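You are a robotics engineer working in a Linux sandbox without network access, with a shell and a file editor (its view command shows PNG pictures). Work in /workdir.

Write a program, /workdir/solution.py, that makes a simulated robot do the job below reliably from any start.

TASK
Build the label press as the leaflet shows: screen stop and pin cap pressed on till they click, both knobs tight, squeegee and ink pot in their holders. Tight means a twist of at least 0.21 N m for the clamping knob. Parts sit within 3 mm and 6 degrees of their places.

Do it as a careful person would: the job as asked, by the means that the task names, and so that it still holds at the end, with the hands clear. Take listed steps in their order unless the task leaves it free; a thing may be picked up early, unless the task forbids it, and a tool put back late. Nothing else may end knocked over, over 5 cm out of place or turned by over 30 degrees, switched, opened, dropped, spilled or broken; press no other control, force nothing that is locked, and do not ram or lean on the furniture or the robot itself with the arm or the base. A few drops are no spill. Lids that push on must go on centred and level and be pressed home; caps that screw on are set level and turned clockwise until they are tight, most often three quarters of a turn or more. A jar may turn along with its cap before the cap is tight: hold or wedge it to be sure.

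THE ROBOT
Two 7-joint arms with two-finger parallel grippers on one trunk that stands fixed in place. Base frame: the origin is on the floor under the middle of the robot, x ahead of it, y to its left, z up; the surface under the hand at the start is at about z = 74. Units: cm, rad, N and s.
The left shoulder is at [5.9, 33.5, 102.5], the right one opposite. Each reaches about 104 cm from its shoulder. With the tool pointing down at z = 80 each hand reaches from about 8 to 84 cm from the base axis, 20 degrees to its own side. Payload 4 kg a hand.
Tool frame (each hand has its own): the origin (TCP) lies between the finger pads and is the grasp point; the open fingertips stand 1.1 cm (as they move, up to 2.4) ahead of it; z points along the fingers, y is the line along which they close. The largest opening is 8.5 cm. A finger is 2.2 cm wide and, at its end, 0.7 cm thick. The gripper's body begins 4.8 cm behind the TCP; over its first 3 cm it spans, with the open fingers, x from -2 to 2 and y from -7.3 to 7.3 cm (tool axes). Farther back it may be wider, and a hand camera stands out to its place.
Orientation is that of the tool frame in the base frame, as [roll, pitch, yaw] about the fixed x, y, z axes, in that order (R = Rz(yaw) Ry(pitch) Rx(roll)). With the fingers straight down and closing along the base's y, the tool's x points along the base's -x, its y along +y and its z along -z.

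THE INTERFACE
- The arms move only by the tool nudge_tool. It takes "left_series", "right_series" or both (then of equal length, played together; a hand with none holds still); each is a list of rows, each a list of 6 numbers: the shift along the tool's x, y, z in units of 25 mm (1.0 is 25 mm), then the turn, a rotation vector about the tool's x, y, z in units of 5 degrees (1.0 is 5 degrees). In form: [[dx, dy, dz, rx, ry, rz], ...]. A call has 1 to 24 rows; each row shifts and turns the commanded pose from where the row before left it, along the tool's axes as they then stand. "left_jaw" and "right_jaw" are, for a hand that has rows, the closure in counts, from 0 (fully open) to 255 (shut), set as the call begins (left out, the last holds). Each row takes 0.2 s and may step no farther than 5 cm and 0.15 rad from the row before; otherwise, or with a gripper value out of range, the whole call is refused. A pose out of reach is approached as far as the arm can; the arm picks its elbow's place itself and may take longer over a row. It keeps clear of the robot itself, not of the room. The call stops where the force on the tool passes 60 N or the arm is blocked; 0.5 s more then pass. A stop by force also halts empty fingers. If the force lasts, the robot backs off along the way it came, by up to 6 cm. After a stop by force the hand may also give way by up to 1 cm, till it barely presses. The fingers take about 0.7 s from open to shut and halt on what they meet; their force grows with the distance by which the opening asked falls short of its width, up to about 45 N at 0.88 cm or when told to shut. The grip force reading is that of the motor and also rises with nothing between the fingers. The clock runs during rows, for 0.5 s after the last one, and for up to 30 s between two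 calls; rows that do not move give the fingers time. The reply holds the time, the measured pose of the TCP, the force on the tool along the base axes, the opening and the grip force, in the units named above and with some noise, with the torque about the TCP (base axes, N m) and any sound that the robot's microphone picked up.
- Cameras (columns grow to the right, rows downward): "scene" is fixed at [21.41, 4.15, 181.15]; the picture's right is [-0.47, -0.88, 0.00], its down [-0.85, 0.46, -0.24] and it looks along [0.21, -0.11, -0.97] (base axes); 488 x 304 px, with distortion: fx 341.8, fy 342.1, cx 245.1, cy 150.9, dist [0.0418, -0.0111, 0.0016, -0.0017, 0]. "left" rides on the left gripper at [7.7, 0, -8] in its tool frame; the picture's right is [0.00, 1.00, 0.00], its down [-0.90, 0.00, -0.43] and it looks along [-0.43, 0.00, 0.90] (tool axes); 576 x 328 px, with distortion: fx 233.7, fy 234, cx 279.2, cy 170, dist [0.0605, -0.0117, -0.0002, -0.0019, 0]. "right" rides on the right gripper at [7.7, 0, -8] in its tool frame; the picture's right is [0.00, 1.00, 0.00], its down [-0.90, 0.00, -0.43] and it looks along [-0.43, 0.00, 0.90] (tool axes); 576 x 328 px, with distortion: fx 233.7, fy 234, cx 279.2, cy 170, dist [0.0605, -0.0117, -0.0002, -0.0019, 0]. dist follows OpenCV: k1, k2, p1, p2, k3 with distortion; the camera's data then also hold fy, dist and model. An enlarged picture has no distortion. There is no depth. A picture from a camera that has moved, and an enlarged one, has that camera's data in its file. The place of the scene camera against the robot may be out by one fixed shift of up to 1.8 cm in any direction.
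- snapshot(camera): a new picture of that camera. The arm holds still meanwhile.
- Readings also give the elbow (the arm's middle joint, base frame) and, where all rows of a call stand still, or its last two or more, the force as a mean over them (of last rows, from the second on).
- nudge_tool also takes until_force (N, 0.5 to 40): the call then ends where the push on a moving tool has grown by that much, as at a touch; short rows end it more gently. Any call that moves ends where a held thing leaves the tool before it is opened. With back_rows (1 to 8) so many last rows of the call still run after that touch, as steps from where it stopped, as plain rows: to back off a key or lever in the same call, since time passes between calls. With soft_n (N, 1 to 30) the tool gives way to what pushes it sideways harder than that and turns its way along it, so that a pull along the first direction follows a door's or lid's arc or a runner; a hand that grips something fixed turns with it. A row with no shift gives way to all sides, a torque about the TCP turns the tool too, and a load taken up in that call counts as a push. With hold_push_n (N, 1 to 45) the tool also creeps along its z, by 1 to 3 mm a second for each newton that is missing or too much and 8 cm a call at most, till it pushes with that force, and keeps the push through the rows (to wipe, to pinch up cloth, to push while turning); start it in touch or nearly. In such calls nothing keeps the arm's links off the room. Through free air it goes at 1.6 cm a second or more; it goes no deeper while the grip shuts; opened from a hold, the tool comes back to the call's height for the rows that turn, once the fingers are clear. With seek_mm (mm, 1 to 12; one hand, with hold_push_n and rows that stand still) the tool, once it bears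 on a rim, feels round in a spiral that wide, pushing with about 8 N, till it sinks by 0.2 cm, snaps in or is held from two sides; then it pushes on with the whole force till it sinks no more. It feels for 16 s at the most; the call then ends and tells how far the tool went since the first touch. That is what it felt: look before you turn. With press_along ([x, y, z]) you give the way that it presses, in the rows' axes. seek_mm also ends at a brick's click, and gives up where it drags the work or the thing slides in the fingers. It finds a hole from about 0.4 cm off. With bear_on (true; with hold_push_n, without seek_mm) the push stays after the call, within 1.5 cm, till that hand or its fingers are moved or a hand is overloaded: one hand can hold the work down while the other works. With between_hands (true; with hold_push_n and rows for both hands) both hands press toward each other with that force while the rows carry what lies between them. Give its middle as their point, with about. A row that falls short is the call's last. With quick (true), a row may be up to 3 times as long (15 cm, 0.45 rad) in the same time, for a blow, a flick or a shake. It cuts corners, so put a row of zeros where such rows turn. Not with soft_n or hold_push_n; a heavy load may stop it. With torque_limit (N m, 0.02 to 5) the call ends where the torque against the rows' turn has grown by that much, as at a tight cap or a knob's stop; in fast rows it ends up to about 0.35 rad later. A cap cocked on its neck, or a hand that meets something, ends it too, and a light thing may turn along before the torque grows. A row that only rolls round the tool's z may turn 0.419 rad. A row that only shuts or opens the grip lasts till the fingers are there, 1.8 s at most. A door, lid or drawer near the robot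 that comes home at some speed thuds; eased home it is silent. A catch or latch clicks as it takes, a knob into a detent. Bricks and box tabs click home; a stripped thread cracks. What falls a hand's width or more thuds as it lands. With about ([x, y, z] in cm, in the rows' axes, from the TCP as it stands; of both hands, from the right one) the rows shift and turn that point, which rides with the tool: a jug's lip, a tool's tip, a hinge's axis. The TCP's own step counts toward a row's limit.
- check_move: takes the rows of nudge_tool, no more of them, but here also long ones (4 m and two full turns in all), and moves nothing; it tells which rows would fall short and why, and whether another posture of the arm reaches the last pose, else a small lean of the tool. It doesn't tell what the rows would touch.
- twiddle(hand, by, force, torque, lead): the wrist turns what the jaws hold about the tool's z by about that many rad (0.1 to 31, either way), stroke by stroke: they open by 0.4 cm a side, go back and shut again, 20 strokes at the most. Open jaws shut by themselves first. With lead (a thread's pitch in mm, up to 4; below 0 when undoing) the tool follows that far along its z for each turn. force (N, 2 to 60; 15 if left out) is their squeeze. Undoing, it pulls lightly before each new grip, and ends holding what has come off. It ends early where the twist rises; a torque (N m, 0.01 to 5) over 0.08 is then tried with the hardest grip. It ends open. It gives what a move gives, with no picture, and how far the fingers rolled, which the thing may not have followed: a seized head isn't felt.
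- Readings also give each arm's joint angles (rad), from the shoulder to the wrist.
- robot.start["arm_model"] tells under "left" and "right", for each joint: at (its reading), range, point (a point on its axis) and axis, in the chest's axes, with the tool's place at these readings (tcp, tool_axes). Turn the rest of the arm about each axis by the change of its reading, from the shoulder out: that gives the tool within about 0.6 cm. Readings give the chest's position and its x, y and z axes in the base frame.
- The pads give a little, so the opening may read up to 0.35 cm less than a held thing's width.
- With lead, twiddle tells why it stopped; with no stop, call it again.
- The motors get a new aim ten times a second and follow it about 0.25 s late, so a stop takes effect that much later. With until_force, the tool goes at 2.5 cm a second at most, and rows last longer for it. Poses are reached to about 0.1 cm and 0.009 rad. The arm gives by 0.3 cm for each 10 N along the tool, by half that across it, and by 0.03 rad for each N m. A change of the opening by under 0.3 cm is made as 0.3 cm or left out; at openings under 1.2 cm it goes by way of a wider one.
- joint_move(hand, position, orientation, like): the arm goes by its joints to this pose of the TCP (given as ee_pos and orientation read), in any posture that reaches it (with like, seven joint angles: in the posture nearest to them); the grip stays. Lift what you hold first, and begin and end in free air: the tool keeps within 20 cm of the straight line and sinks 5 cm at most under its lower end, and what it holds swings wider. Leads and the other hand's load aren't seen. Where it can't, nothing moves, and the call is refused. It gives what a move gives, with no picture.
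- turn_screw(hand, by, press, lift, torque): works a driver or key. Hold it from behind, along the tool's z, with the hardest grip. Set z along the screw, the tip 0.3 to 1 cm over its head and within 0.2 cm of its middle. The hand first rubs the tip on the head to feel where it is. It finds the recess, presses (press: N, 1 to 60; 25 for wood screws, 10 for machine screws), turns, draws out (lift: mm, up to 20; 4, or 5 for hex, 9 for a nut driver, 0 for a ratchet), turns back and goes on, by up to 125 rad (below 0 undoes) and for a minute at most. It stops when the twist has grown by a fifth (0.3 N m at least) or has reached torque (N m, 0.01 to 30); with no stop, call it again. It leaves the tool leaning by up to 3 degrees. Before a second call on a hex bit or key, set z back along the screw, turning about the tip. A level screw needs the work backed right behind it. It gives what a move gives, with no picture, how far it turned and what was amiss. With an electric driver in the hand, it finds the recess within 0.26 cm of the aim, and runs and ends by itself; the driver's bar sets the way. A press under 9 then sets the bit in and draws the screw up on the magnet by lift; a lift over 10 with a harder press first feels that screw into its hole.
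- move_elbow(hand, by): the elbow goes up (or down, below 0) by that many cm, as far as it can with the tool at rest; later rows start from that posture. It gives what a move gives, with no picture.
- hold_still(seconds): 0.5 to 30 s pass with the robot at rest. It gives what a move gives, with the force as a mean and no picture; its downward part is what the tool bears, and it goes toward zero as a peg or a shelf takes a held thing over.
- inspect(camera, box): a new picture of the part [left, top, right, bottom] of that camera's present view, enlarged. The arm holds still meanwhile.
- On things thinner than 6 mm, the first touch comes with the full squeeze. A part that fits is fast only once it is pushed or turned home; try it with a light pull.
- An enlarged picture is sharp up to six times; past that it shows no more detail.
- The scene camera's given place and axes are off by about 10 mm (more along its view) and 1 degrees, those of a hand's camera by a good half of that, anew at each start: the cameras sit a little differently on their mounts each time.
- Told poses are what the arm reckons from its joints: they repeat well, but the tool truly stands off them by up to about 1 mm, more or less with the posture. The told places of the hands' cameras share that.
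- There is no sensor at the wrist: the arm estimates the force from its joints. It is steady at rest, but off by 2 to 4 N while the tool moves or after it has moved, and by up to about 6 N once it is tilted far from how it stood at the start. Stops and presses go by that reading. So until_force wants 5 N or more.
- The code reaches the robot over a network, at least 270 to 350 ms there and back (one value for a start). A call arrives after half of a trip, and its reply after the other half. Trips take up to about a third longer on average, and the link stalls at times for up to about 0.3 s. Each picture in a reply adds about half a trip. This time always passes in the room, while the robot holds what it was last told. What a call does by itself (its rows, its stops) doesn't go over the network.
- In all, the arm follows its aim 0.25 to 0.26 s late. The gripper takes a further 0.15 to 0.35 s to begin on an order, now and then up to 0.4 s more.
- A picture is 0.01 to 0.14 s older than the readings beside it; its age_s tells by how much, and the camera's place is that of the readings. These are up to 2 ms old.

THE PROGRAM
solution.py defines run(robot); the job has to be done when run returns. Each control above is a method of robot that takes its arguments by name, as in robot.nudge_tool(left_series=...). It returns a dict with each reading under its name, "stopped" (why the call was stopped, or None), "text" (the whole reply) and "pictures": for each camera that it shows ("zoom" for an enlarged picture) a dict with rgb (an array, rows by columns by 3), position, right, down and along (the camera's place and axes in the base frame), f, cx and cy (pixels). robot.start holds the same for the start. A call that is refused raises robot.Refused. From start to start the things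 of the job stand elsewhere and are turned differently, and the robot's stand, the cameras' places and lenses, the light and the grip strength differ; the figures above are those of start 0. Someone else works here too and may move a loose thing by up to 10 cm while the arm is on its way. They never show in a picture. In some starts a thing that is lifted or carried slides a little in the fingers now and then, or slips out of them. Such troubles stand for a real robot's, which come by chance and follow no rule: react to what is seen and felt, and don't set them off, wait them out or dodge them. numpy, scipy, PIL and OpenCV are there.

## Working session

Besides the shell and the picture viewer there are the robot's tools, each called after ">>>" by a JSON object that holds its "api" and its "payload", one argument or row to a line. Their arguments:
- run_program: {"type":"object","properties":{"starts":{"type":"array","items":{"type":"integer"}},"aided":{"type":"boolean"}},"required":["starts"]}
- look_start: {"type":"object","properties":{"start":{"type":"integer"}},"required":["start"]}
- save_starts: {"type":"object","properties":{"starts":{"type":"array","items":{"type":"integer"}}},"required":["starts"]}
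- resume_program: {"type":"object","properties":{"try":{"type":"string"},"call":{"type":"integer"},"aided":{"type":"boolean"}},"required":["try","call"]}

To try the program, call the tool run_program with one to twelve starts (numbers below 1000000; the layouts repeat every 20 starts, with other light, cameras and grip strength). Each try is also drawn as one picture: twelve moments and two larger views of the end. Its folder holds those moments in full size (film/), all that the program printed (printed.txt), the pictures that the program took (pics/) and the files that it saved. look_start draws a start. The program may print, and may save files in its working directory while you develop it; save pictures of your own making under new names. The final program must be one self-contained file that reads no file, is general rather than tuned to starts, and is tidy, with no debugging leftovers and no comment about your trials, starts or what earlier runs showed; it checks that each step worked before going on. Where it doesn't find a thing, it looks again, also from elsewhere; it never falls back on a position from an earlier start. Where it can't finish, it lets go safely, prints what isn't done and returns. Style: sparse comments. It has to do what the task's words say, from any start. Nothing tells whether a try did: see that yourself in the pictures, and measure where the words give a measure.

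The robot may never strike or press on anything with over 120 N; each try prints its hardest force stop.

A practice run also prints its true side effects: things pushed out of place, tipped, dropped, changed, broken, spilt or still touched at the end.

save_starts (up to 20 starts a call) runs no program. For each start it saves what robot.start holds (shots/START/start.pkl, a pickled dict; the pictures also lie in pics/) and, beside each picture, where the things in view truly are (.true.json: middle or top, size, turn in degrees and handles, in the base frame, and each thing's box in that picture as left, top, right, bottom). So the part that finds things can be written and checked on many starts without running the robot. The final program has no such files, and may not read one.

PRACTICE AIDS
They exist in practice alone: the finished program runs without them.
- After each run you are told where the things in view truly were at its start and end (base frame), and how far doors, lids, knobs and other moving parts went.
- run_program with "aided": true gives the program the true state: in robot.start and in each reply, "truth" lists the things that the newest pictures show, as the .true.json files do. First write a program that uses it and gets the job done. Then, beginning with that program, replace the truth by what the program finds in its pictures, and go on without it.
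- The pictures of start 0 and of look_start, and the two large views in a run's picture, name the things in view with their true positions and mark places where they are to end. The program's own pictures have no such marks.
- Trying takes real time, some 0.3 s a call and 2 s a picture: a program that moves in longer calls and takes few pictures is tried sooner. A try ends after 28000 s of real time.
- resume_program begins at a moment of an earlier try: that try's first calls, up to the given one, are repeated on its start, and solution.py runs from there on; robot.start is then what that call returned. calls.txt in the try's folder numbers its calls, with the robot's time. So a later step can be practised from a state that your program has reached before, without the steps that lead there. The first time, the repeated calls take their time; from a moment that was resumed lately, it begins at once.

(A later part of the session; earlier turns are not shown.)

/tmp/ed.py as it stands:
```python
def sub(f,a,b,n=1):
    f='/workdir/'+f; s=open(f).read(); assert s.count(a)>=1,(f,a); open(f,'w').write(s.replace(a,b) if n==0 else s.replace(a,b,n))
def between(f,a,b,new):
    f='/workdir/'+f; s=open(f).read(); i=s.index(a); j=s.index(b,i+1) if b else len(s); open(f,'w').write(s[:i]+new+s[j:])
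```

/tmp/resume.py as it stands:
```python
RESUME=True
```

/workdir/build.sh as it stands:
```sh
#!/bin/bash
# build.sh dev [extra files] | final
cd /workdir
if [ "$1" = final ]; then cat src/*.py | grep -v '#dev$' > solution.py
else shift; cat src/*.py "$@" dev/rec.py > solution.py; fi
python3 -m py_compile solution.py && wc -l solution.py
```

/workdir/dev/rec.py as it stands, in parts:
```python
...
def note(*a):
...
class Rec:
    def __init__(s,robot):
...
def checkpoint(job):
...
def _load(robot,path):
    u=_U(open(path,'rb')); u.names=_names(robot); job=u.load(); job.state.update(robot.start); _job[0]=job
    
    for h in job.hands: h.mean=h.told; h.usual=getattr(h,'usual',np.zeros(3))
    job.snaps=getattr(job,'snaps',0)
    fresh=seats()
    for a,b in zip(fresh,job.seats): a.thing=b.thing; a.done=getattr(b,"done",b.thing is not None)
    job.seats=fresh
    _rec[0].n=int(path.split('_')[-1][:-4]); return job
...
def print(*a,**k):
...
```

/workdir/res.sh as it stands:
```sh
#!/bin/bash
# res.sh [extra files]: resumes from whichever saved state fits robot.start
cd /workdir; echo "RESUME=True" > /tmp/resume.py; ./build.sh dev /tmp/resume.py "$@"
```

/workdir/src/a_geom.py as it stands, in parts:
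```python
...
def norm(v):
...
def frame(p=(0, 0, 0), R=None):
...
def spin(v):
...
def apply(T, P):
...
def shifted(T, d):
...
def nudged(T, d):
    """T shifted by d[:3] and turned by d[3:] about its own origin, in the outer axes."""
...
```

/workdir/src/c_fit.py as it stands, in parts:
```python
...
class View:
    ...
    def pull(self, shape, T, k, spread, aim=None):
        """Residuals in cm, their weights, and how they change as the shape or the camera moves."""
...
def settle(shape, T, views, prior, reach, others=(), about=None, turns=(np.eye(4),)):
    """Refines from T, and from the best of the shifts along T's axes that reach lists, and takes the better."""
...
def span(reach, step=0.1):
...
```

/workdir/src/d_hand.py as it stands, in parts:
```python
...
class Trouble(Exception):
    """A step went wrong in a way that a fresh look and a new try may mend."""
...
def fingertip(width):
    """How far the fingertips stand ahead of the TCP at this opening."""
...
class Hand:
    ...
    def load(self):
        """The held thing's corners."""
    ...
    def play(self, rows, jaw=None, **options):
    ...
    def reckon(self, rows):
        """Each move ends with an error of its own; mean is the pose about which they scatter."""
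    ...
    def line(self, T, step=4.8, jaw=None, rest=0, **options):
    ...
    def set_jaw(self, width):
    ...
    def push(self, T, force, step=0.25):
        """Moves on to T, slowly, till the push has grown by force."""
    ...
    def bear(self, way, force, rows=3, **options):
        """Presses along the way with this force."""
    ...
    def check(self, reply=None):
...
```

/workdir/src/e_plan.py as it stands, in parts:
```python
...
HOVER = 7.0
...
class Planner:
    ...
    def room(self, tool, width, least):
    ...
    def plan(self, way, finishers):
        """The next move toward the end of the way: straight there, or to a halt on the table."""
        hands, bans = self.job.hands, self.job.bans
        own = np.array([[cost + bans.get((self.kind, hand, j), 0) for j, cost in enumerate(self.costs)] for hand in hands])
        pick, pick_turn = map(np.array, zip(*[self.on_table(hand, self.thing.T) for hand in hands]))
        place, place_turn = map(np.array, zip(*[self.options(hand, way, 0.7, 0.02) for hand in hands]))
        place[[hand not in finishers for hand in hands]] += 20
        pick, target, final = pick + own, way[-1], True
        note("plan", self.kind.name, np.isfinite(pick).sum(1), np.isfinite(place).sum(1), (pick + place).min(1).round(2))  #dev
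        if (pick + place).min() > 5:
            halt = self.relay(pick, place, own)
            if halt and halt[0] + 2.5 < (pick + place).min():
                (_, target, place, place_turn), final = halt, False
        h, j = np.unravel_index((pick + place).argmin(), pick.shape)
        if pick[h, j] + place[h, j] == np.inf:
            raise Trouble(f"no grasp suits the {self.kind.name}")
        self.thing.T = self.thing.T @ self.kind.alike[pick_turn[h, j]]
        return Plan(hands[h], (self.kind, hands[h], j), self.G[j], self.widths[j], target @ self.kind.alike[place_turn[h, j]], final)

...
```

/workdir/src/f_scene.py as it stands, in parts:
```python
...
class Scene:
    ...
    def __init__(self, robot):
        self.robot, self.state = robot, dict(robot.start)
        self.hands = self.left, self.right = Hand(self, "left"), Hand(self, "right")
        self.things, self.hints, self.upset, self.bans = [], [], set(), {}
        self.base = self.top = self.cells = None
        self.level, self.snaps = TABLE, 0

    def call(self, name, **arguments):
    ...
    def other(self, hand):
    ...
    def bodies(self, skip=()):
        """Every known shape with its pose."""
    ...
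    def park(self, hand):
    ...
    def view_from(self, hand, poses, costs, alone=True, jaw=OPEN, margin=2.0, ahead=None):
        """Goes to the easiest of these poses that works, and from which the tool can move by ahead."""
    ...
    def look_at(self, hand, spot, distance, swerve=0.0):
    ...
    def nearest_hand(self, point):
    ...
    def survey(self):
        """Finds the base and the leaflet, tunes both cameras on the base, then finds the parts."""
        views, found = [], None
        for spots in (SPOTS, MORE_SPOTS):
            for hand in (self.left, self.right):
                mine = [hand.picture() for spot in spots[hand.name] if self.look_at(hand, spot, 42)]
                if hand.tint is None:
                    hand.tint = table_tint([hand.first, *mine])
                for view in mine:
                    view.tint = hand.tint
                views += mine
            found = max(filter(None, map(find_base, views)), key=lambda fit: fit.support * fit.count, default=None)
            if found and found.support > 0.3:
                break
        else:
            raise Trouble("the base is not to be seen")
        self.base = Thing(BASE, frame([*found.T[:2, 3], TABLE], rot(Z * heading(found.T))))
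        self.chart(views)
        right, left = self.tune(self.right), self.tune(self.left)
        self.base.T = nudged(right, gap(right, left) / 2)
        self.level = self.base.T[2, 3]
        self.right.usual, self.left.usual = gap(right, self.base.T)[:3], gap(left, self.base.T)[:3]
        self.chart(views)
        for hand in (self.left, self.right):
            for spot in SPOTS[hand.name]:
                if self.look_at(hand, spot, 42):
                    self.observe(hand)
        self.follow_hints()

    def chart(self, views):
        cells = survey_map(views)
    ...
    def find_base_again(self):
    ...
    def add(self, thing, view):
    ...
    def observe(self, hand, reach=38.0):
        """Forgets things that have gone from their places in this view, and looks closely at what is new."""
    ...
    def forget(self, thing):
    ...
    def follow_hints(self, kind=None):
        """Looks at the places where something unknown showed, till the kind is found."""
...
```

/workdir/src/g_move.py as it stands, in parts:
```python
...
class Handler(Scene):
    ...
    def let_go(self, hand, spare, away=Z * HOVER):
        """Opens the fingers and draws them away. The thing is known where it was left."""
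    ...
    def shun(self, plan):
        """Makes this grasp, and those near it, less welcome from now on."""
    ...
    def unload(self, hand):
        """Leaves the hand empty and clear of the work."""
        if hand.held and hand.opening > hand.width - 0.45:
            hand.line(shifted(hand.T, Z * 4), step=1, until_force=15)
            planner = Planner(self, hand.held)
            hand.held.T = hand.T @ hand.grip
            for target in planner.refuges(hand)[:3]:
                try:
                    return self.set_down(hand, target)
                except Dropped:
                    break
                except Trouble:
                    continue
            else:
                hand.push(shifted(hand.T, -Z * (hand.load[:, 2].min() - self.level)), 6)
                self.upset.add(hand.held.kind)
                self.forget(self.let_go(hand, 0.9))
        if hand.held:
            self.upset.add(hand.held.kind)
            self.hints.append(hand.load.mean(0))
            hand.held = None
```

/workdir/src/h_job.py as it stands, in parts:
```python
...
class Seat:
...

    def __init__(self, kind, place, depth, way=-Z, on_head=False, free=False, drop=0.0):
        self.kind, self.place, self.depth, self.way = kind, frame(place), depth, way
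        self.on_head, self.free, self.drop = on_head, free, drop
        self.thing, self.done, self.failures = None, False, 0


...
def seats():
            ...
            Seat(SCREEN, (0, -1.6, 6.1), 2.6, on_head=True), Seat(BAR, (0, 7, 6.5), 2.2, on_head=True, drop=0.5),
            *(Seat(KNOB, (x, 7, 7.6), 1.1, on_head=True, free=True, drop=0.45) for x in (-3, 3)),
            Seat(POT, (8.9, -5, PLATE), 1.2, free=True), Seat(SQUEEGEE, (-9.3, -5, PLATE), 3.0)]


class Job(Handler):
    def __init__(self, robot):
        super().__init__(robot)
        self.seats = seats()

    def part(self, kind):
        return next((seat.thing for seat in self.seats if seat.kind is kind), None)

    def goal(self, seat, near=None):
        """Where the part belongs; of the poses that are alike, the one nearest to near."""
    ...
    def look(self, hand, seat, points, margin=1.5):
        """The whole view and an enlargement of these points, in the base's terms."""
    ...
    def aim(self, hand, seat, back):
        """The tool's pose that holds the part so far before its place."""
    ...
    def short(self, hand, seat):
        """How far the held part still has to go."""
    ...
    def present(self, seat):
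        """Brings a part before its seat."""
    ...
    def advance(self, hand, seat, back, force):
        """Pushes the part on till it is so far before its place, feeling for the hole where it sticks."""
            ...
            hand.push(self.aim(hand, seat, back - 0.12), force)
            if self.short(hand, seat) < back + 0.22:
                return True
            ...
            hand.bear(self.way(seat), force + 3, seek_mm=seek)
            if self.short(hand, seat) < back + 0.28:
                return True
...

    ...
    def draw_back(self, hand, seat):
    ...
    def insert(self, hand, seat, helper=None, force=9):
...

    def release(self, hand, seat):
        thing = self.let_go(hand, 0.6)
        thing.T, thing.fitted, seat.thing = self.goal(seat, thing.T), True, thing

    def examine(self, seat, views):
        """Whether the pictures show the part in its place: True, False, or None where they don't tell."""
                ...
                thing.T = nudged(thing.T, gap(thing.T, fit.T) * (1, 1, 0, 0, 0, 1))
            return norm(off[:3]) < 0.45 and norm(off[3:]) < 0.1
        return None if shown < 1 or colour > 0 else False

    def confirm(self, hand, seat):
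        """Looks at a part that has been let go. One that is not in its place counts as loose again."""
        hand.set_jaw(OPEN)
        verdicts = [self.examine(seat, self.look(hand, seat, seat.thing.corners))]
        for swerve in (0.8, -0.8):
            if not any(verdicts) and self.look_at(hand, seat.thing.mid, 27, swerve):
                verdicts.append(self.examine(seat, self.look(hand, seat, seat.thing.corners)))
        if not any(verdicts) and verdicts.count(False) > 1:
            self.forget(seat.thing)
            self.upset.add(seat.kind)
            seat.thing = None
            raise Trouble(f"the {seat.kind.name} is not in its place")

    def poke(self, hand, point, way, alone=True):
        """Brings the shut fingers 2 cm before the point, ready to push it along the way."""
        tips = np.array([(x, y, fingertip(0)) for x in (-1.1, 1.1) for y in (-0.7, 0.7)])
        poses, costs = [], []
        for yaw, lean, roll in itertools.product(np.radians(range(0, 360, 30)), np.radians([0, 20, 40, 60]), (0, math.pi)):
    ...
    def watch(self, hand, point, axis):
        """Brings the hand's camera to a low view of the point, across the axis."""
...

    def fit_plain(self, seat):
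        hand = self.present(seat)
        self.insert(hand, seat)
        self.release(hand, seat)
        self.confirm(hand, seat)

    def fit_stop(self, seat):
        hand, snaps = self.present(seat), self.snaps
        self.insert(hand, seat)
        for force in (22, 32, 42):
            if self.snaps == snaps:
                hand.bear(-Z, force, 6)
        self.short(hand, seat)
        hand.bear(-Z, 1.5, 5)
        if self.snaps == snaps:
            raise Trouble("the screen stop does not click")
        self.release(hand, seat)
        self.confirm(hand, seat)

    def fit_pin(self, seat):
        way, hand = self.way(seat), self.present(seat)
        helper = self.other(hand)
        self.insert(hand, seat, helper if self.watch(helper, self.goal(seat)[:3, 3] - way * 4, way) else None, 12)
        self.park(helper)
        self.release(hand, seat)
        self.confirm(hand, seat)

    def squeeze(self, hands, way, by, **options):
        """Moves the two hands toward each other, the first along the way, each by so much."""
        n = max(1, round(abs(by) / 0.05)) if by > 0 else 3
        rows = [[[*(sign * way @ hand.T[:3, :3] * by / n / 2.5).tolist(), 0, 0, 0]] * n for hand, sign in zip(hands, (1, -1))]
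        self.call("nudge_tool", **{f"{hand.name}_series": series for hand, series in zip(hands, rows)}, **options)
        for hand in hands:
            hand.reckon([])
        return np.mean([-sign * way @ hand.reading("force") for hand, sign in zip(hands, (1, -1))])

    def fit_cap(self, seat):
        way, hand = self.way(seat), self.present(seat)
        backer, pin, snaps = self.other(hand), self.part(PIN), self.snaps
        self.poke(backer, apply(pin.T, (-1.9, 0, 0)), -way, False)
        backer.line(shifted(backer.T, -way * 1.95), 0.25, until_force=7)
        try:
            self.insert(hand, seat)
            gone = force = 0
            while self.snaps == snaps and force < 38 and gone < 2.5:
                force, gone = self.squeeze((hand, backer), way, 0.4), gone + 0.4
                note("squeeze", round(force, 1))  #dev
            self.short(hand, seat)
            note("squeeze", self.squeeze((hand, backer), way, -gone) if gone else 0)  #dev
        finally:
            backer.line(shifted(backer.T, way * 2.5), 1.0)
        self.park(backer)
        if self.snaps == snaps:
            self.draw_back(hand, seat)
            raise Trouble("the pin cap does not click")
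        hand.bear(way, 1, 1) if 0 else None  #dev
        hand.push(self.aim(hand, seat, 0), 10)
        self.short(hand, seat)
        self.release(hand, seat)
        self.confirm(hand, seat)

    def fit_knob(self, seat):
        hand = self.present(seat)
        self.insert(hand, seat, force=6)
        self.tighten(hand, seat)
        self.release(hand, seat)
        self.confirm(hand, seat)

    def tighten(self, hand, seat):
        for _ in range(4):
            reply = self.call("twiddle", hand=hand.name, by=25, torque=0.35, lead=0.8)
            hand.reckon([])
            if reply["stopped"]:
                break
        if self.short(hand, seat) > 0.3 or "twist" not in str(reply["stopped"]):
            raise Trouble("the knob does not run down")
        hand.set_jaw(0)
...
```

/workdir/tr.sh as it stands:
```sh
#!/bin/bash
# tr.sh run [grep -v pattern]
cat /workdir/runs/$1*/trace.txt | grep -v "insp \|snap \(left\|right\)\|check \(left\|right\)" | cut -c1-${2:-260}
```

```bash
cd /workdir; python3 - <<'E'
exec(open('/tmp/ed.py').read())
f='src/h_job.py'
sub(f,'''    def __init__(self, kind, place, depth, way=-Z, on_head=False, free=False, drop=0.0):
        self.kind, self.place, self.depth, self.way = kind, frame(place), depth, way
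        self.on_head, self.free, self.drop = on_head, free, drop
''','''    def __init__(self, kind, place, depth, way=-Z, on_head=False, free=False, drop=0.0, slack=0.22):
        self.kind, self.place, self.depth, self.way = kind, frame(place), depth, way
        self.on_head, self.free, self.drop, self.slack = on_head, free, drop, slack
''')
sub(f,"on_head=True, free=True, drop=0.45) for","on_head=True, free=True, drop=0.45, slack=0.4) for")
sub(f,"< back + 0.22:","< back + seat.slack:")
sub(f,"< back + 0.28:","< back + seat.slack + 0.06:")
sub(f,'''    def release(self, hand, seat):
        thing = self.let_go(hand, 0.6)
        thing.T, thing.fitted, seat.thing = self.goal(seat, thing.T), True, thing
''','''    def release(self, hand, seat):
        thing = hand.held
        self.let_go(hand, 0.6)
        thing.T, thing.fitted, seat.thing = self.goal(seat, thing.T), True, thing
''')
between(f,"    def fit_plain(","    def squeeze(",'''    def fit_plain(self, seat):
        hand = self.present(seat)
        self.insert(hand, seat)
        self.release(hand, seat)
        return hand

    def holds_fast(self, hand, seat):
        """Tries the held part with a light pull."""
        start = hand.T
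        hand.push(shifted(start, -self.way(seat) * 0.9), 7)
        fast = (start - hand.T)[:3, 3] @ self.way(seat) < 0.55
        hand.push(start, 12)
        return fast

    def fit_stop(self, seat):
        hand, snaps = self.present(seat), self.snaps
        self.insert(hand, seat)
        for force in (22, 32, 42):
            if self.snaps == snaps:
                hand.bear(-Z, force, 6)
        hand.bear(-Z, 1.5, 5)
        self.short(hand, seat)  #dev
        if self.snaps == snaps and not self.holds_fast(hand, seat):
            raise Trouble("the screen stop does not click")
        self.release(hand, seat)
        return hand

    def fit_pin(self, seat):
        way, hand = self.way(seat), self.present(seat)
        helper = self.other(hand)
        self.insert(hand, seat, helper if self.watch(helper, self.goal(seat)[:3, 3] - way * 4, way) else None, 12)
        self.release(hand, seat)
        self.park(helper)
        return hand

''')
between(f,"    def fit_cap(",None,'''    def fit_cap(self, seat):
        way, hand = self.way(seat), self.present(seat)
        backer, pin, snaps = self.other(hand), self.part(PIN), self.snaps
        self.poke(backer, apply(pin.T, (-1.9, 0, 0)), -way, False)
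        backer.line(shifted(backer.T, -way * 1.95), 0.25, until_force=7)
        try:
            self.insert(hand, seat)
            gone = force = 0
            while self.snaps == snaps and force < 38 and gone < 2.5:
                force, gone = self.squeeze((hand, backer), way, 0.4), gone + 0.4
                note("squeeze", round(force, 1))  #dev
            self.short(hand, seat)  #dev
            if gone:
                self.squeeze((hand, backer), way, -gone)
        finally:
            backer.line(shifted(backer.T, way * 2.5), 1.0)
        if self.snaps == snaps and not self.holds_fast(hand, seat):
            self.draw_back(hand, seat)
            raise Trouble("the pin cap does not click")
        hand.push(self.aim(hand, seat, 0), 10)
        self.short(hand, seat)  #dev
        self.release(hand, seat)
        self.park(backer)
        return hand

    def fit_screen(self, seat):
        hand = self.present(seat)
        self.insert(hand, seat)
        square = self.base.T @ seat.place
        square[2, 3] = (hand.T @ hand.grip)[2, 3]
        hand.push(square @ inv(hand.grip), 7)
        self.release(hand, seat)
        return hand

    def fit_knob(self, seat):
        hand = self.present(seat)
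        self.insert(hand, seat, force=6)
        self.twiddle(hand, 6)
        self.release(hand, seat)
        return hand

    def twiddle(self, hand, angle):
        reply = self.call("twiddle", hand=hand.name, by=angle, torque=0.35, lead=0.8)
        hand.reckon([])
        return reply

    def stand_over(self, tools, rise):
        """Brings a hand to the easiest of these poses, but so much higher."""
        for hand in sorted(self.hands, key=lambda hand: (hand.parked, norm((tools[0][:3, 3] - hand.arm.shoulder)[:2]))):
            costs = np.array([0 if hand.parked else 0.2 * norm(gap(hand.T, T)[3:]) for T in tools])
            if self.view_from(hand, [shifted(T, Z * rise) for T in tools], costs, ahead=-Z * rise):
                return hand
        raise Trouble("neither hand can get over the press")

    def is_tight(self, hand):
        """Whether the knob between the open fingers withstands a twist well over the one that counts as tight."""
        for limit, turn in ((0.45, 0.3), (0.3, 0.6)):
            hand.set_jaw(0)
            if hand.opening < 2.2:
                raise Trouble("the knob is not between the fingers")
            stopped = hand.play([[0, 0, 0, 0, 0, turn]] * round(3.6 / turn), torque_limit=limit)["stopped"]
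            hand.set_jaw(4.6)
            if "torque" in str(stopped):
                return True
        return False

    def tighten(self, seat):
        grasps = [frame((0, 0, 3.6), rot(Z * yaw) @ DOWN) for yaw in np.radians(range(0, 360, 15))]
        hand = self.stand_over([self.goal(seat) @ G for G in grasps], 5)
        grasp = min(grasps, key=lambda G: norm(gap(self.goal(seat) @ G, hand.T)[3:]))
        self.look(hand, seat, self.part(HEAD).corners)
        tool, rolled = self.goal(seat) @ grasp, 0
        hand.check(hand.line(shifted(tool, Z * 2.5), jaw=4.8, rest=2))
        for _ in range(7):
            hand.check(hand.line(tool, 1.0, until_force=12))
            reply = self.twiddle(hand, 16)
            rolled += reply.get("fingers rolled", 12)
            if reply["stopped"] or rolled > 45:
                hand.check(hand.line(tool, 1.0, jaw=4.6, until_force=12))
                if self.is_tight(hand):
                    hand.line(shifted(hand.T, Z * HOVER), 2.5)
                    return hand
        raise Trouble("the knob does not get tight")

    def square_up(self, seat):
        """The hinge has play. A pinch on the screen's side, where that belongs, brings it to the middle."""
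        place, screen = self.base.T @ seat.place, seat.thing
        grasps = [frame((x, y, 0.45 + fingertip(1.6)), rot(Z * yaw) @ DOWN)
                  for x in (5.2, -5.2) for y in (-0.5, -3) for yaw in (math.pi / 2, -math.pi / 2)]
        planner, lead = Planner(self, screen), 0.0
        grasps = [G for G in grasps if planner.room(place @ G, 3.0, 0.2)]
        for attempt in range(4):
            hand = self.stand_over([place @ G for G in grasps], 9)
            views = self.look(hand, seat, screen.corners, 0.5)
            fit = settle(screen.shape, place, views, np.array([0.3, 0.3, 0.05, 0.02, 0.01, 0.05]), (span(0.7), span(0.3), [0]),
                         self.bodies([screen]), turns=[spin(Z * a) for a in span(0.06, 0.015)])
            off = (inv(place) @ fit.T)[0, 3]
            note("square", gap(np.eye(4), inv(place) @ fit.T).round(3), round(fit.support, 2), round(fit.count))  #dev
            if fit.support > 0.25:
                screen.T = nudged(place, gap(place, fit.T) * (1, 1, 0, 0, 0, 1))
            if fit.support < 0.25 or abs(off) < (0.12, 0.15, 0.18, 0.28)[attempt]:
                return
            if attempt < 3:
                lead = np.clip(lead - off * (0.7 if attempt else 0.2), -0.3, 0.3)
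                tool = place @ frame((lead, 0, 0)) @ min(grasps, key=lambda G: norm(gap(shifted(place @ G, Z * 9), hand.T)))
                hand.check(hand.line(shifted(tool, Z * 2.5), jaw=3.4, rest=2))
                hand.check(hand.line(tool, 1.0, until_force=9))
                hand.set_jaw(0)
                hand.set_jaw(3.0)
                hand.line(shifted(hand.T, Z * 4), 2)
        raise Trouble("the screen stays off its middle")

    def fit(self, seat):
        steps = {STOP: self.fit_stop, PIN: self.fit_pin, CAP: self.fit_cap, SCREEN: self.fit_screen, KNOB: self.fit_knob}
        if seat.thing is None:
            self.confirm(steps.get(seat.kind, self.fit_plain)(seat), seat)
        elif seat.kind is not KNOB:
            self.confirm(None, seat)
        if seat.kind is KNOB:
            self.confirm(self.tighten(seat), seat)
            if all(other.done for other in self.seats if other.kind is KNOB and other is not seat):
                self.square_up(self.seat(SCREEN))

    def recover(self, trouble):
        if self.tried:
            self.shun(self.tried)
        self.tried = None
        for hand in self.hands:
            self.unload(hand)
        if isinstance(trouble, Shifted):
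            self.find_base_again()

    def persist(self, step, *arguments):
        """Tries a step till it works, clearing up between the tries."""
        trouble = None
        for _ in range(7):
            checkpoint(self)  #dev
            try:
                if trouble:
                    self.recover(trouble)
                self.tried = None
                return step(*arguments)
            except Lost:
                raise
            except (Trouble, self.robot.Refused, ValueError, IndexError, np.linalg.LinAlgError, cv2.error) as new:
                print(new)
                note(_tb.format_exc()) if not isinstance(new, Trouble) else None  #dev
                trouble = new
        raise trouble

    def build(self):
        if not self.surveyed:
            self.persist(self.survey)
        for seat in self.seats:
            if not seat.done:
                self.persist(self.fit, seat)
                seat.done = True

    def stand_clear(self):
        for step, hand in itertools.product((self.unload, self.park), self.hands):
            try:
                step(hand)
            except (Trouble, self.robot.Refused) as trouble:
                print(trouble)


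def run(robot):
    job = Job(robot)
    try:
        job.build()
    except Exception as trouble:
        print("Stopping:", trouble)
        note(_tb.format_exc())  #dev
    job.stand_clear()
    left = [seat.kind.name for seat in job.seats if not seat.done]
    print("Not done: " + ", ".join(left) if left else "The press is built.")
''')
sub(f,'''        self.thing, self.done, self.failures = None, False, 0''','''        self.thing, self.done = None, False''')
sub(f,'''        self.seats = seats()

    def part(self, kind):
        return next((seat.thing for seat in self.seats if seat.kind is kind), None)
''','''        self.seats, self.tried = seats(), None

    def seat(self, kind):
        return next(seat for seat in self.seats if seat.kind is kind)

    def part(self, kind):
        return self.seat(kind).thing
''')
between(f,"    def confirm(","    def poke(",'''    def confirm(self, hand, seat):
        """Looks at a part that has been let go. One that is not in its place counts as loose again."""
        verdicts = []
        if hand:
            hand.set_jaw(OPEN)
            verdicts.append(self.examine(seat, self.look(hand, seat, seat.thing.corners)))
        hand = hand or self.nearest_hand(seat.thing.mid)
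        for swerve in (0.8, -0.8, 0.0):
            if not any(verdicts) and self.look_at(hand, seat.thing.mid, 27, swerve):
                verdicts.append(self.examine(seat, self.look(hand, seat, seat.thing.corners)))
        if not any(verdicts) and verdicts.count(False) > 1:
            self.forget(seat.thing)
            self.upset.add(seat.kind)
            seat.thing = None
            raise Trouble(f"the {seat.kind.name} is not in its place")

''')
f='src/e_plan.py'
sub(f,'''        place[[hand not in finishers for hand in hands]] += 20
''','''        place[[hand not in finishers for hand in hands]] += 20
        if self.kind is KNOB:
            place[:, self.G[:, 2, 2] > -0.999] = np.inf  # it is turned in the grasp that sets it on
''')
f='src/f_scene.py'
sub(f,"self.level, self.snaps = TABLE, 0","self.level, self.snaps, self.surveyed = TABLE, 0, False")
sub(f,'''                    self.observe(hand)
        self.follow_hints()
''','''                    self.observe(hand)
        self.follow_hints()
        self.surveyed = True
''')
sub('dev/rec.py',"    job.snaps=getattr(job,'snaps',0)\n","    job.snaps=getattr(job,'snaps',0); job.surveyed=getattr(job,'surveyed',True)\n")
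E
grep -n "fingers rolled" -r runs/016_start45/trace.txt | head -2; python3 - <<'E'
import pickle
L=pickle.load(open('/workdir/runs/016_start45/log.pkl','rb'))
for n,kw,r in L:
    if n=='twiddle': print({k:v for k,v in r.items() if not k.startswith(('left','right','chest','text','pictures'))}); break
E
./res.sh
```

```text
160: # 520 764.3 twidd r0 [41.58, -26.21, 85.11] F[0.2, 0.3, -0.2] w4.19 {'by': 25, 'torque': 0.35, 'lead': 0.8} fingers rolled: 17.453 | strokes: 6
161: # 521 824.0 twidd r0 [41.65, -26.19, 84.94] F[-1.5, 0.4, 2.3] w4.19 {'by': 25, 'torque': 0.35, 'lead': 0.8} fingers rolled: 12.566 | strokes: 5
{'stopped': None, 't': 764.3, 'fingers rolled': 17.453, 'strokes': 6}
2350 solution.py
```

```bash
cd /workdir; python3 - <<'E'
exec(open('/tmp/ed.py').read())
f='src/h_job.py'
sub(f,'''        self.release(hand, seat)
        self.park(helper)
''','''        self.park(helper)
        self.release(hand, seat)
''')
sub(f,'''            backer.line(shifted(backer.T, way * 2.5), 1.0)
''','''            backer.line(shifted(backer.T, way * 2.5), 1.0)
        self.park(backer)
''')
sub(f,'''        self.release(hand, seat)
        self.park(backer)
''','''        self.release(hand, seat)
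''')
sub(f,"def examine(self, seat, views):","def examine(self, seat, views, within):")
sub(f,"return norm(off[:3]) < 0.45 and","return norm(off[:3]) < within and")
sub(f,"def confirm(self, hand, seat):","def confirm(self, hand, seat, within=0.45):")
sub(f,"self.look(hand, seat, seat.thing.corners)))","self.look(hand, seat, seat.thing.corners), within))",0)
sub(f,'''            self.confirm(steps.get(seat.kind, self.fit_plain)(seat), seat)
''','''            self.confirm(steps.get(seat.kind, self.fit_plain)(seat), seat, 0.85 if seat.kind is KNOB else 0.45)
''')
sub('src/g_move.py',"if hand.held and hand.opening > hand.width - 0.45:","if hand.held and abs(hand.opening - hand.width) < 0.45:")
E
./res.sh
```

```text
2350 solution.py
```

>>> {"api": "resume_program", "payload": {
  "try": "016_start45",
  "call": 446
}}

```text
start 45: the program ran to its end; ended at 1884 s after 584 calls; force stops 0; side effects: none; picture: runs/019_start45/film.png
truly, at the start (base frame, cm): press base middle [34.3, -28.9, 77.3], turned -94.0 degrees; platen post middle [24.4, 13.1, 76.0], turned -6.0 degrees; label platen middle [23.7, 3.6, 75.0], turned 139.0 degrees; hinge block middle [55.8, -31.8, 77.7], turned 119.0 degrees; hinge block middle [30.6, -46.7, 77.7], turned -44.0 degrees; press head middle [55.3, -55.3, 75.7], turned 105.0 degrees; hinge pin middle [51.4, -1.6, 76.4], turned 0.0 degrees; printing screen middle [32.8, -73.5, 74.7], turned -149.0 degrees; clamp bar middle [24.9, -10.8, 74.5], turned -3.0 degrees; squeegee middle [38.9, 8.4, 74.9], turned -120.0 degrees; white ink pot middle [45.4, 22.4, 76.0], turned -56.0 degrees; pin cap middle [46.4, -44.2, 75.0], turned 90.0 degrees; screen stop middle [32.1, -1.0, 74.9], turned 109.0 degrees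; clamping knob middle [37.3, -46.3, 75.1], turned -89.0 degrees; clamping knob middle [56.9, -72.2, 75.1], turned -166.0 degrees; leaflet middle [73.6, -35.7, 87.3], turned -82.0 degrees
truly, at the end (base frame, cm): press base middle [34.3, -28.9, 77.3], turned -94.0 degrees; platen post middle [31.2, -28.7, 76.7], turned 176.0 degrees; label platen middle [31.2, -28.7, 78.7], turned 86.0 degrees; hinge block middle [44.4, -34.9, 78.4], turned 86.0 degrees; hinge block middle [45.2, -24.2, 78.4], turned 86.0 degrees; press head middle [42.9, -29.4, 80.9], turned -93.0 degrees; hinge pin middle [44.8, -29.2, 80.4], turned -4.0 degrees; printing screen middle [32.8, -28.9, 80.8], turned -94.0 degrees; clamp bar middle [41.4, -29.3, 81.0], turned 86.0 degrees; squeegee middle [29.9, -19.3, 77.9], turned 86.0 degrees; white ink pot middle [28.8, -37.5, 76.7], turned 72.0 degrees; pin cap middle [44.4, -36.9, 80.4], turned -4.0 degrees; screen stop middle [23.6, -28.2, 77.5], turned 24.0 degrees; clamping knob middle [41.6, -26.4, 82.7], turned -105.0 degrees; clamping knob middle [41.3, -32.4, 82.7], turned 106.0 degrees
the knob is not in its place
the knob is no longer where it lay
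the knob is no longer where it lay
the knob is no longer where it lay
The press is built.
# real 1302 s, waiting 1267 s; robot 1884 s
```

```bash
cd /workdir; ./tr.sh 019_start45 230 | grep -v "joint\|'right_jaw': 0\|'left_jaw': 0\|^register\|^regard" | head -150
```

```text
RESUMED /workdir/runs/016_start45/state_446.pkl
CHECKPOINT 446
plan screen [0 6] [ 6 10] [ inf 0.02]
relook screen [-0.26 -0.05 0.03 -0. 0. 0. ] 0.43 0.68
 # 451 609.0 nudge r3 [35.93, -78.39, 79.32] F[1.1, 0.4, 0.6] w4.03 {'right_jaw': 135} 
 # 452 610.7 nudge r1 [35.89, -78.44, 76.93] F[0.1, -0.3, 1.4] w4.03 {'until_force': 9} 
 # 453 612.4 nudge r1 [35.89, -78.43, 76.93] F[0.7, -0.4, 2.0] w1.61 {'right_jaw': 255} 
 # 454 613.8 nudge r3 [35.8, -78.51, 78.93] F[1.0, 0.0, -2.0] w1.61 
 # 455 615.2 nudge r3 [35.74, -78.5, 83.92] F[0.3, -0.7, -0.7] w1.61 
 # 458 619.5 nudge r12 [38.29, -28.9, 87.44] F[-1.3, -0.9, 0.2] w1.61 
 # 459 621.0 move_ r0 [38.32, -28.97, 87.45] F[-0.8, -0.4, -0.9] w1.61 {'by': 1.3} 
head [-0.022 0.274 0.002 -0. 0.001 0.003] 0.49 182
line up [ 0.347 -0.164 -1.335 -0.003 0. 0.005]
 # 463 623.8 nudge r2 [38.65, -29.13, 86.16] F[-1.0, 0.6, -0.8] w1.61 
head [-0.073 0.028 -0.003 -0. 0.001 0. ] 0.62 142
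line up [-0.071 0.04 0.041 -0.009 0.003 0.005]
 # 466 626.2 nudge r1 [38.53, -29.1, 86.21] F[-1.3, -0.6, -1.2] w1.61 
 # 467 629.8 nudge r14 [38.6, -29.01, 82.95] F[-1.4, 0.4, 4.2] w1.61 {'until_force': 9} 
short 0.1
 # 468 630.8 nudge r1 [38.53, -29.08, 82.98] F[1.9, 0.4, 3.6] w1.61 {'until_force': 7} 
 # 469 632.3 nudge r1 [38.49, -29.08, 82.87] F[0.2, 0.5, 2.3] w2.45 {'right_jaw': 181} 
 # 470 633.5 nudge r2 [38.5, -29.07, 84.83] F[0.9, 0.4, -1.5] w2.45 
 # 471 634.7 nudge r2 [38.41, -29.04, 89.75] F[-0.7, 0.2, 0.2] w2.45 
head [-0.003 0.024 -0.029 -0.004 -0.002 -0.013] 0.4 483
examine screen [ 0.169 -0.042 0.028 -0.009 -0.001 0.011] 0.6 802 0.72 227.0
CHECKPOINT 474
plan clamp bar [8 8] [0 2] [ inf 0.72]
relook clamp bar [0.07 0.22 0. 0. 0. 0.01] 0.6 0.82
 # 479 643.6 nudge r4 [24.89, -10.73, 78.94] F[-0.9, -1.2, 1.7] w4.65 {'right_jaw': 117} 
 # 480 645.3 nudge r1 [24.98, -10.8, 76.81] F[-1.4, 0.5, 2.2] w4.65 {'until_force': 9} 
 # 481 647.4 nudge r1 [24.94, -10.77, 76.83] F[-0.7, -0.2, 4.9] w2.2 {'right_jaw': 255} 
 # 482 648.8 nudge r3 [24.95, -10.75, 78.82] F[-0.9, -0.2, 1.0] w2.2 
 # 483 650.0 nudge r2 [24.89, -10.73, 83.88] F[-0.6, 0.1, 0.5] w2.2 
 # 486 654.3 nudge r12 [41.29, -29.3, 87.35] F[-0.7, -0.8, -0.1] w2.2 
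head [-0.001 0.034 0.001 0. -0. -0.004] 0.75 177
line up [-0.007 0.04 -1.189 0.003 -0.001 0.02 ]
 # 490 657.1 nudge r2 [41.28, -29.27, 86.16] F[-0.5, -0.7, 1.7] w2.2 
head [-0.015 0.004 -0. 0. 0.001 -0.006] 0.62 187
line up [ 0.023 -0.005 0.022 -0.003 0.001 -0.005]
 # 493 659.4 nudge r1 [41.3, -29.27, 86.18] F[-0.5, -0.8, 1.7] w2.2 
 # 494 662.5 nudge r11 [41.29, -29.23, 83.64] F[0.5, 1.5, 0.8] w2.2 {'until_force': 9} 
short 0.36
 # 495 663.9 nudge r1 [41.34, -29.23, 83.63] F[1.5, 1.4, 2.9] w3.07 {'right_jaw': 163} 
 # 496 665.1 nudge r2 [41.33, -29.17, 85.66] F[-0.8, -1.4, 0.8] w3.07 
 # 497 666.5 nudge r3 [41.33, -29.18, 90.62] F[0.2, 0.3, 0.5] w3.07 
head [ 0.016 -0.062 -0.019 -0.006 -0.003 -0.002] 0.56 395
examine clamp bar [-0.08 0.007 -0.024 0.001 -0.01 -0.003] 0.45 401 0.85 19.2
CHECKPOINT 500
plan knob [ 0 48] [6 6] [inf 0.]
relook knob [-0.21 0.13 0. 0. -0. -0. ] 0.56 0.76
 # 505 678.4 nudge r3 [56.91, -72.27, 80.23] F[-0.7, 1.3, 1.7] w5.24 {'right_jaw': 99} 
 # 506 680.3 nudge r1 [56.86, -72.22, 77.37] F[-0.5, 0.0, 2.1] w5.24 {'until_force': 9} 
 # 507 682.1 nudge r1 [56.85, -72.25, 77.4] F[-0.4, -0.1, 2.1] w2.88 {'right_jaw': 255} 
 # 508 683.5 nudge r3 [56.89, -72.28, 79.46] F[-1.1, 0.7, -0.6] w2.88 
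 # 509 685.0 nudge r3 [56.91, -72.2, 84.53] F[-0.3, -0.4, 0.2] w2.88 
 # 512 690.9 nudge r21 [41.28, -26.49, 87.74] F[-0.7, -2.7, 0.6] w2.88 
head [-0.017 -0.053 -0.009 -0.002 -0.001 0. ] 0.61 266
line up [ 0.284 0.472 -0.848 0.03 -0.006 0. ]
 # 516 693.7 nudge r1 [41.48, -26.09, 86.78] F[0.0, 0.0, 2.4] w2.88 
head [-0.034 -0.056 0.004 -0. -0.001 0. ] 0.62 212
line up [ 0.096 0.038 0.05 0.007 -0.006 -0. ]
 # 519 696.0 nudge r1 [41.5, -26.05, 86.79] F[-0.2, -0.1, 2.3] w2.88 
 # 520 698.1 nudge r6 [41.49, -26.14, 85.82] F[-1.8, 0.9, 1.3] w2.88 {'until_force': 6} stopped in row 6 (right hand): TOUCH
short 0.79
 # 521 723.5 twidd r0 [41.26, -25.92, 85.81] F[-0.2, -0.4, 2.2] w0.0 {'by': 6, 'torque': 0.35, 'lead': 0.8} fingers rolled: 4.887 | strokes: 2 | stopped: the grip shut on nothing
 # 522 725.1 nudge r1 [41.26, -25.92, 85.81] F[-0.2, -0.3, 2.3] w3.69 {'right_jaw': 143} 
 # 523 726.3 nudge r2 [41.28, -25.92, 87.86] F[-1.9, 0.0, 0.1] w3.69 
 # 524 727.7 nudge r3 [41.22, -25.93, 92.88] F[-0.8, 0.9, 1.1] w3.69 
head [-0.072 -0.078 -0. -0. 0.002 0.009] 0.65 182
examine knob [-0.027 0.05 -0.022 0.002 -0.001 -0. ] 0.11 204 -0.06 7.2
head [-0.042 0.056 -0.009 -0.002 0.001 0.008] 0.55 209
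examine knob [-0.066 -0.18 0.008 0.005 -0.002 -0. ] 0.16 180 -0.26 6.9
 # 536 742.5 move_ r0 [38.93, -23.82, 90.25] F[-1.3, -1.9, 1.6] w8.53 {'by': 1.78} 
head [-0.079 -0.048 -0.021 -0.004 0. 0.01 ] 0.61 190
examine knob [-0.117 0.191 0.025 -0.005 -0.003 0. ] 0.13 180 -0.27 6.8
head [-0.042 -0.08 -0.004 -0.001 0.002 0.008] 0.57 195
examine knob [-0.022 0.08 -0.014 0. 0.001 -0. ] 0.15 184 -0.15 7.2
PRINT the knob is not in its place
CHECKPOINT 543
plan knob [ 9 48] [6 6] [ inf 0.02]
 # 546 754.3 move_ r0 [37.55, -46.56, 84.4] F[-1.2, 0.6, 1.7] w8.53 {'by': 1.11} 
relook knob [ 0. 0.33 0. 0. -0. -0. ] 0.57 0.82
 # 549 756.6 nudge r3 [37.46, -46.37, 80.16] F[0.2, -0.6, 0.6] w5.21 {'right_jaw': 99} 
 # 550 758.5 nudge r1 [37.44, -46.36, 77.38] F[0.1, -0.5, 2.0] w5.21 {'until_force': 9} 
 # 551 760.6 nudge r1 [37.46, -46.36, 77.41] F[0.0, -0.4, 2.0] w2.85 {'right_jaw': 255} 
 # 552 762.1 nudge r3 [37.51, -46.36, 79.42] F[-0.9, 0.1, -0.6] w2.85 
 # 553 763.5 nudge r3 [37.49, -46.33, 84.46] F[-2.2, 0.2, -1.0] w2.85 
 # 556 767.1 nudge r6 [41.4, -26.5, 87.93] F[-1.9, -1.2, 1.1] w2.85 
head [-0.11 -0.062 -0.004 -0.001 0.002 0.004] 0.45 252
line up [ 0.156 0.304 -1.168 0.009 -0.003 0. ]
 # 560 770.8 nudge r2 [41.48, -26.22, 86.76] F[-0.1, -0.7, 1.8] w2.85 
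head [-0.122 -0.044 -0.006 -0.001 0.001 0.003] 0.42 221
line up [ 0.017 -0.059 0.012 -0. -0.002 0. ]
 # 563 773.0 nudge r1 [41.49, -26.23, 86.77] F[0.0, -0.7, 1.9] w2.85 
 # 564 775.0 nudge r6 [41.55, -26.18, 85.5] F[-0.7, 0.1, 6.0] w2.85 {'until_force': 6} 
short 0.53
 # 565 807.7 twidd r0 [41.56, -26.27, 85.4] F[0.6, 1.7, 1.2] w4.25 {'by': 6, 'torque': 0.35, 'lead': 0.8} fingers rolled: 6.004 | strokes: 4
 # 566 809.1 nudge r1 [41.56, -26.27, 85.4] F[0.6, 1.8, 1.1] w3.75 {'right_jaw': 144} 
 # 567 810.3 nudge r2 [41.54, -26.27, 87.43] F[0.3, 1.5, 0.6] w3.75 
 # 568 811.8 nudge r3 [41.47, -26.35, 92.4] F[-0.9, -0.5, -1.2] w3.75 
head [-0.06 -0.04 -0.021 -0.004 0.002 0.002] 0.64 193
examine knob [-0.198 0.114 0.193 0.002 0.005 0. ] 0.51 204 0.74 7.2
head [-0.093 -0.051 -0.025 -0.005 0.003 -0.002] 0.49 310
 # 578 819.4 nudge r3 [41.45, -26.32, 87.49] F[-0.3, 0.9, 1.6] w4.84 {'right_jaw': 111} 
 # 579 821.2 nudge r3 [41.53, -26.27, 84.99] F[-0.3, -0.3, 4.1] w4.84 {'until_force': 12} 
 # 580 883.1 twidd r0 [41.66, -26.26, 84.86] F[-0.8, -1.4, 0.8] w4.25 {'by': 16, 'torque': 0.35, 'lead': 0.8} fingers rolled: 14.661 | strokes: 6
 # 581 886.9 nudge r15 [41.5, -26.28, 85.0] F[-0.4, -0.2, -0.1] w4.25 {'until_force': 12} 
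 # 582 950.9 twidd r0 [41.56, -26.36, 84.94] F[-0.7, -1.3, 1.1] w4.37 {'by': 16, 'torque': 0.35, 'lead': 0.8} fingers rolled: 14.661 | strokes: 6
 # 583 954.7 nudge r15 [41.51, -26.35, 84.92] F[-0.4, 0.2, 1.7] w4.37 {'until_force': 12} 
 # 584 982.6 twidd r0 [41.63, -26.47, 84.94] F[0.2, 0.2, 1.0] w4.19 {'by': 16, 'torque': 0.35, 'lead': 0.8} fingers rolled: 2.897 | strokes: 4 | stopped: the twist at the wrist rose to the torque asked for
 # 585 985.0 nudge r8 [41.55, -26.3, 85.04] F[-1.7, -0.2, -0.6] w4.59 {'until_force': 12, 'right_jaw': 117} 
 # 586 986.4 nudge r1 [41.61, -26.31, 85.05] F[0.9, 0.4, 1.5] w2.85 {'right_jaw': 255} 
 # 587 988.3 nudge r12 [41.65, -26.28, 85.05] F[-0.2, -0.4, 1.1] w2.85 {'torque_limit': 0.45} stopped in row 4 (right hand): the torque grew by the amount asked; the commanded pose is now the measured one
 # 588 989.9 nudge r1 [41.64, -26.28, 85.05] F[-0.6, -0.8, 0.7] w4.65 {'right_jaw': 117} 
 # 589 991.4 nudge r3 [41.57, -26.34, 92.1] F[0.2, -0.8, -1.7] w4.65 
head [ 0.129 -0.009 -0.016 -0.004 0.004 -0.006] 0.61 218
examine knob [-0.041 0.117 -0.085 -0.009 0.005 -0. ] 0.43 208 0.72 7.2
CHECKPOINT 592
hint [ 41.2 -26.3 82.6]
hint [ 41.9 -16.8 74.9]
 # 603 1006.8 nudge r10 [34.27, -60.04, 106.11] F[-0.6, 1.6, 1.2] w8.53 
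 # 616 1033.3 nudge l1 [34.03, 59.98, 106.04] F[1.6, -1.3, -2.4] w8.53 
hint [ 29.2 -62.6 74.9]
hint [ 36.8 -63.5 74.9]
hint [ 28.2 -69.7 74.9]
 # 653 1095.3 nudge r6 [34.17, -60.01, 106.03] F[0.2, -0.3, 0.5] w8.53 
 # 676 1122.3 nudge l6 [34.2, 59.82, 106.19] F[0.1, 0.0, -2.1] w8.53 
found knob [ 42.05 -17.5 75.1 ] 55 [ 0.26 -0.82 0.52] 0.98
plan knob [18 18] [0 6] [inf inf]
relay 1.81 [28.9 -0. 73.9] [0. 0. 1.]
 # 684 1136.4 nudge r6 [34.31, -59.93, 105.99] F[0.3, 0.5, 0.9] w8.53 
 # 687 1145.3 nudge r1 [34.21, -59.98, 106.02] F[-0.9, -0.6, 1.4] w8.53 
relook knob [-0.11 -0.81 -0.01 0. 0.01 -0.2 ] 0.19 0.41
PRINT the knob is no longer where it lay
hint [ 42. -17.7 75.1]
 # 695 1158.6 nudge l17 [34.02, 59.87, 106.36] F[0.5, -0.4, -1.1] w8.53 
 # 702 1173.9 nudge r10 [34.04, -60.13, 105.86] F[-2.1, 0.1, 1.1] w8.53 
 # 705 1183.0 nudge r1 [34.1, -60.06, 105.92] F[-0.5, -1.0, 1.0] w8.53 
 # 718 1208.7 nudge l1 [34.13, 59.87, 106.0] F[1.2, 0.3, -0.5] w8.53 
 # 741 1255.9 nudge r1 [34.24, -60.11, 105.99] F[-1.3, 1.8, 0.8] w8.53 
 # 764 1283.8 nudge l6 [33.98, 59.81, 106.27] F[0.5, -0.7, -1.4] w8.53 
found knob [ 42.09 -17.47 75.1 ] 55 [ 0.26 -0.81 0.52] 0.98
plan knob [18 18] [0 6] [inf inf]
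relay 1.82 [28.9 -0. 73.9] [0. 0. 1.]
 # 772 1298.1 nudge r6 [34.08, -60.02, 105.97] F[-0.2, 1.3, 1.4] w8.53 
 # 775 1307.0 nudge r1 [34.06, -60.04, 105.97] F[-0.1, 2.3, 0.6] w8.53 
relook knob [-0.1 -0.9 0.01 -0.01 -0.01 -0.23] 0.2 0.45
PRINT the knob is no longer where it lay
hint [ 42. -17.6 75.1]
 # 783 1320.5 nudge l17 [34.3, 59.76, 106.44] F[0.3, -1.0, -1.0] w8.53 
```

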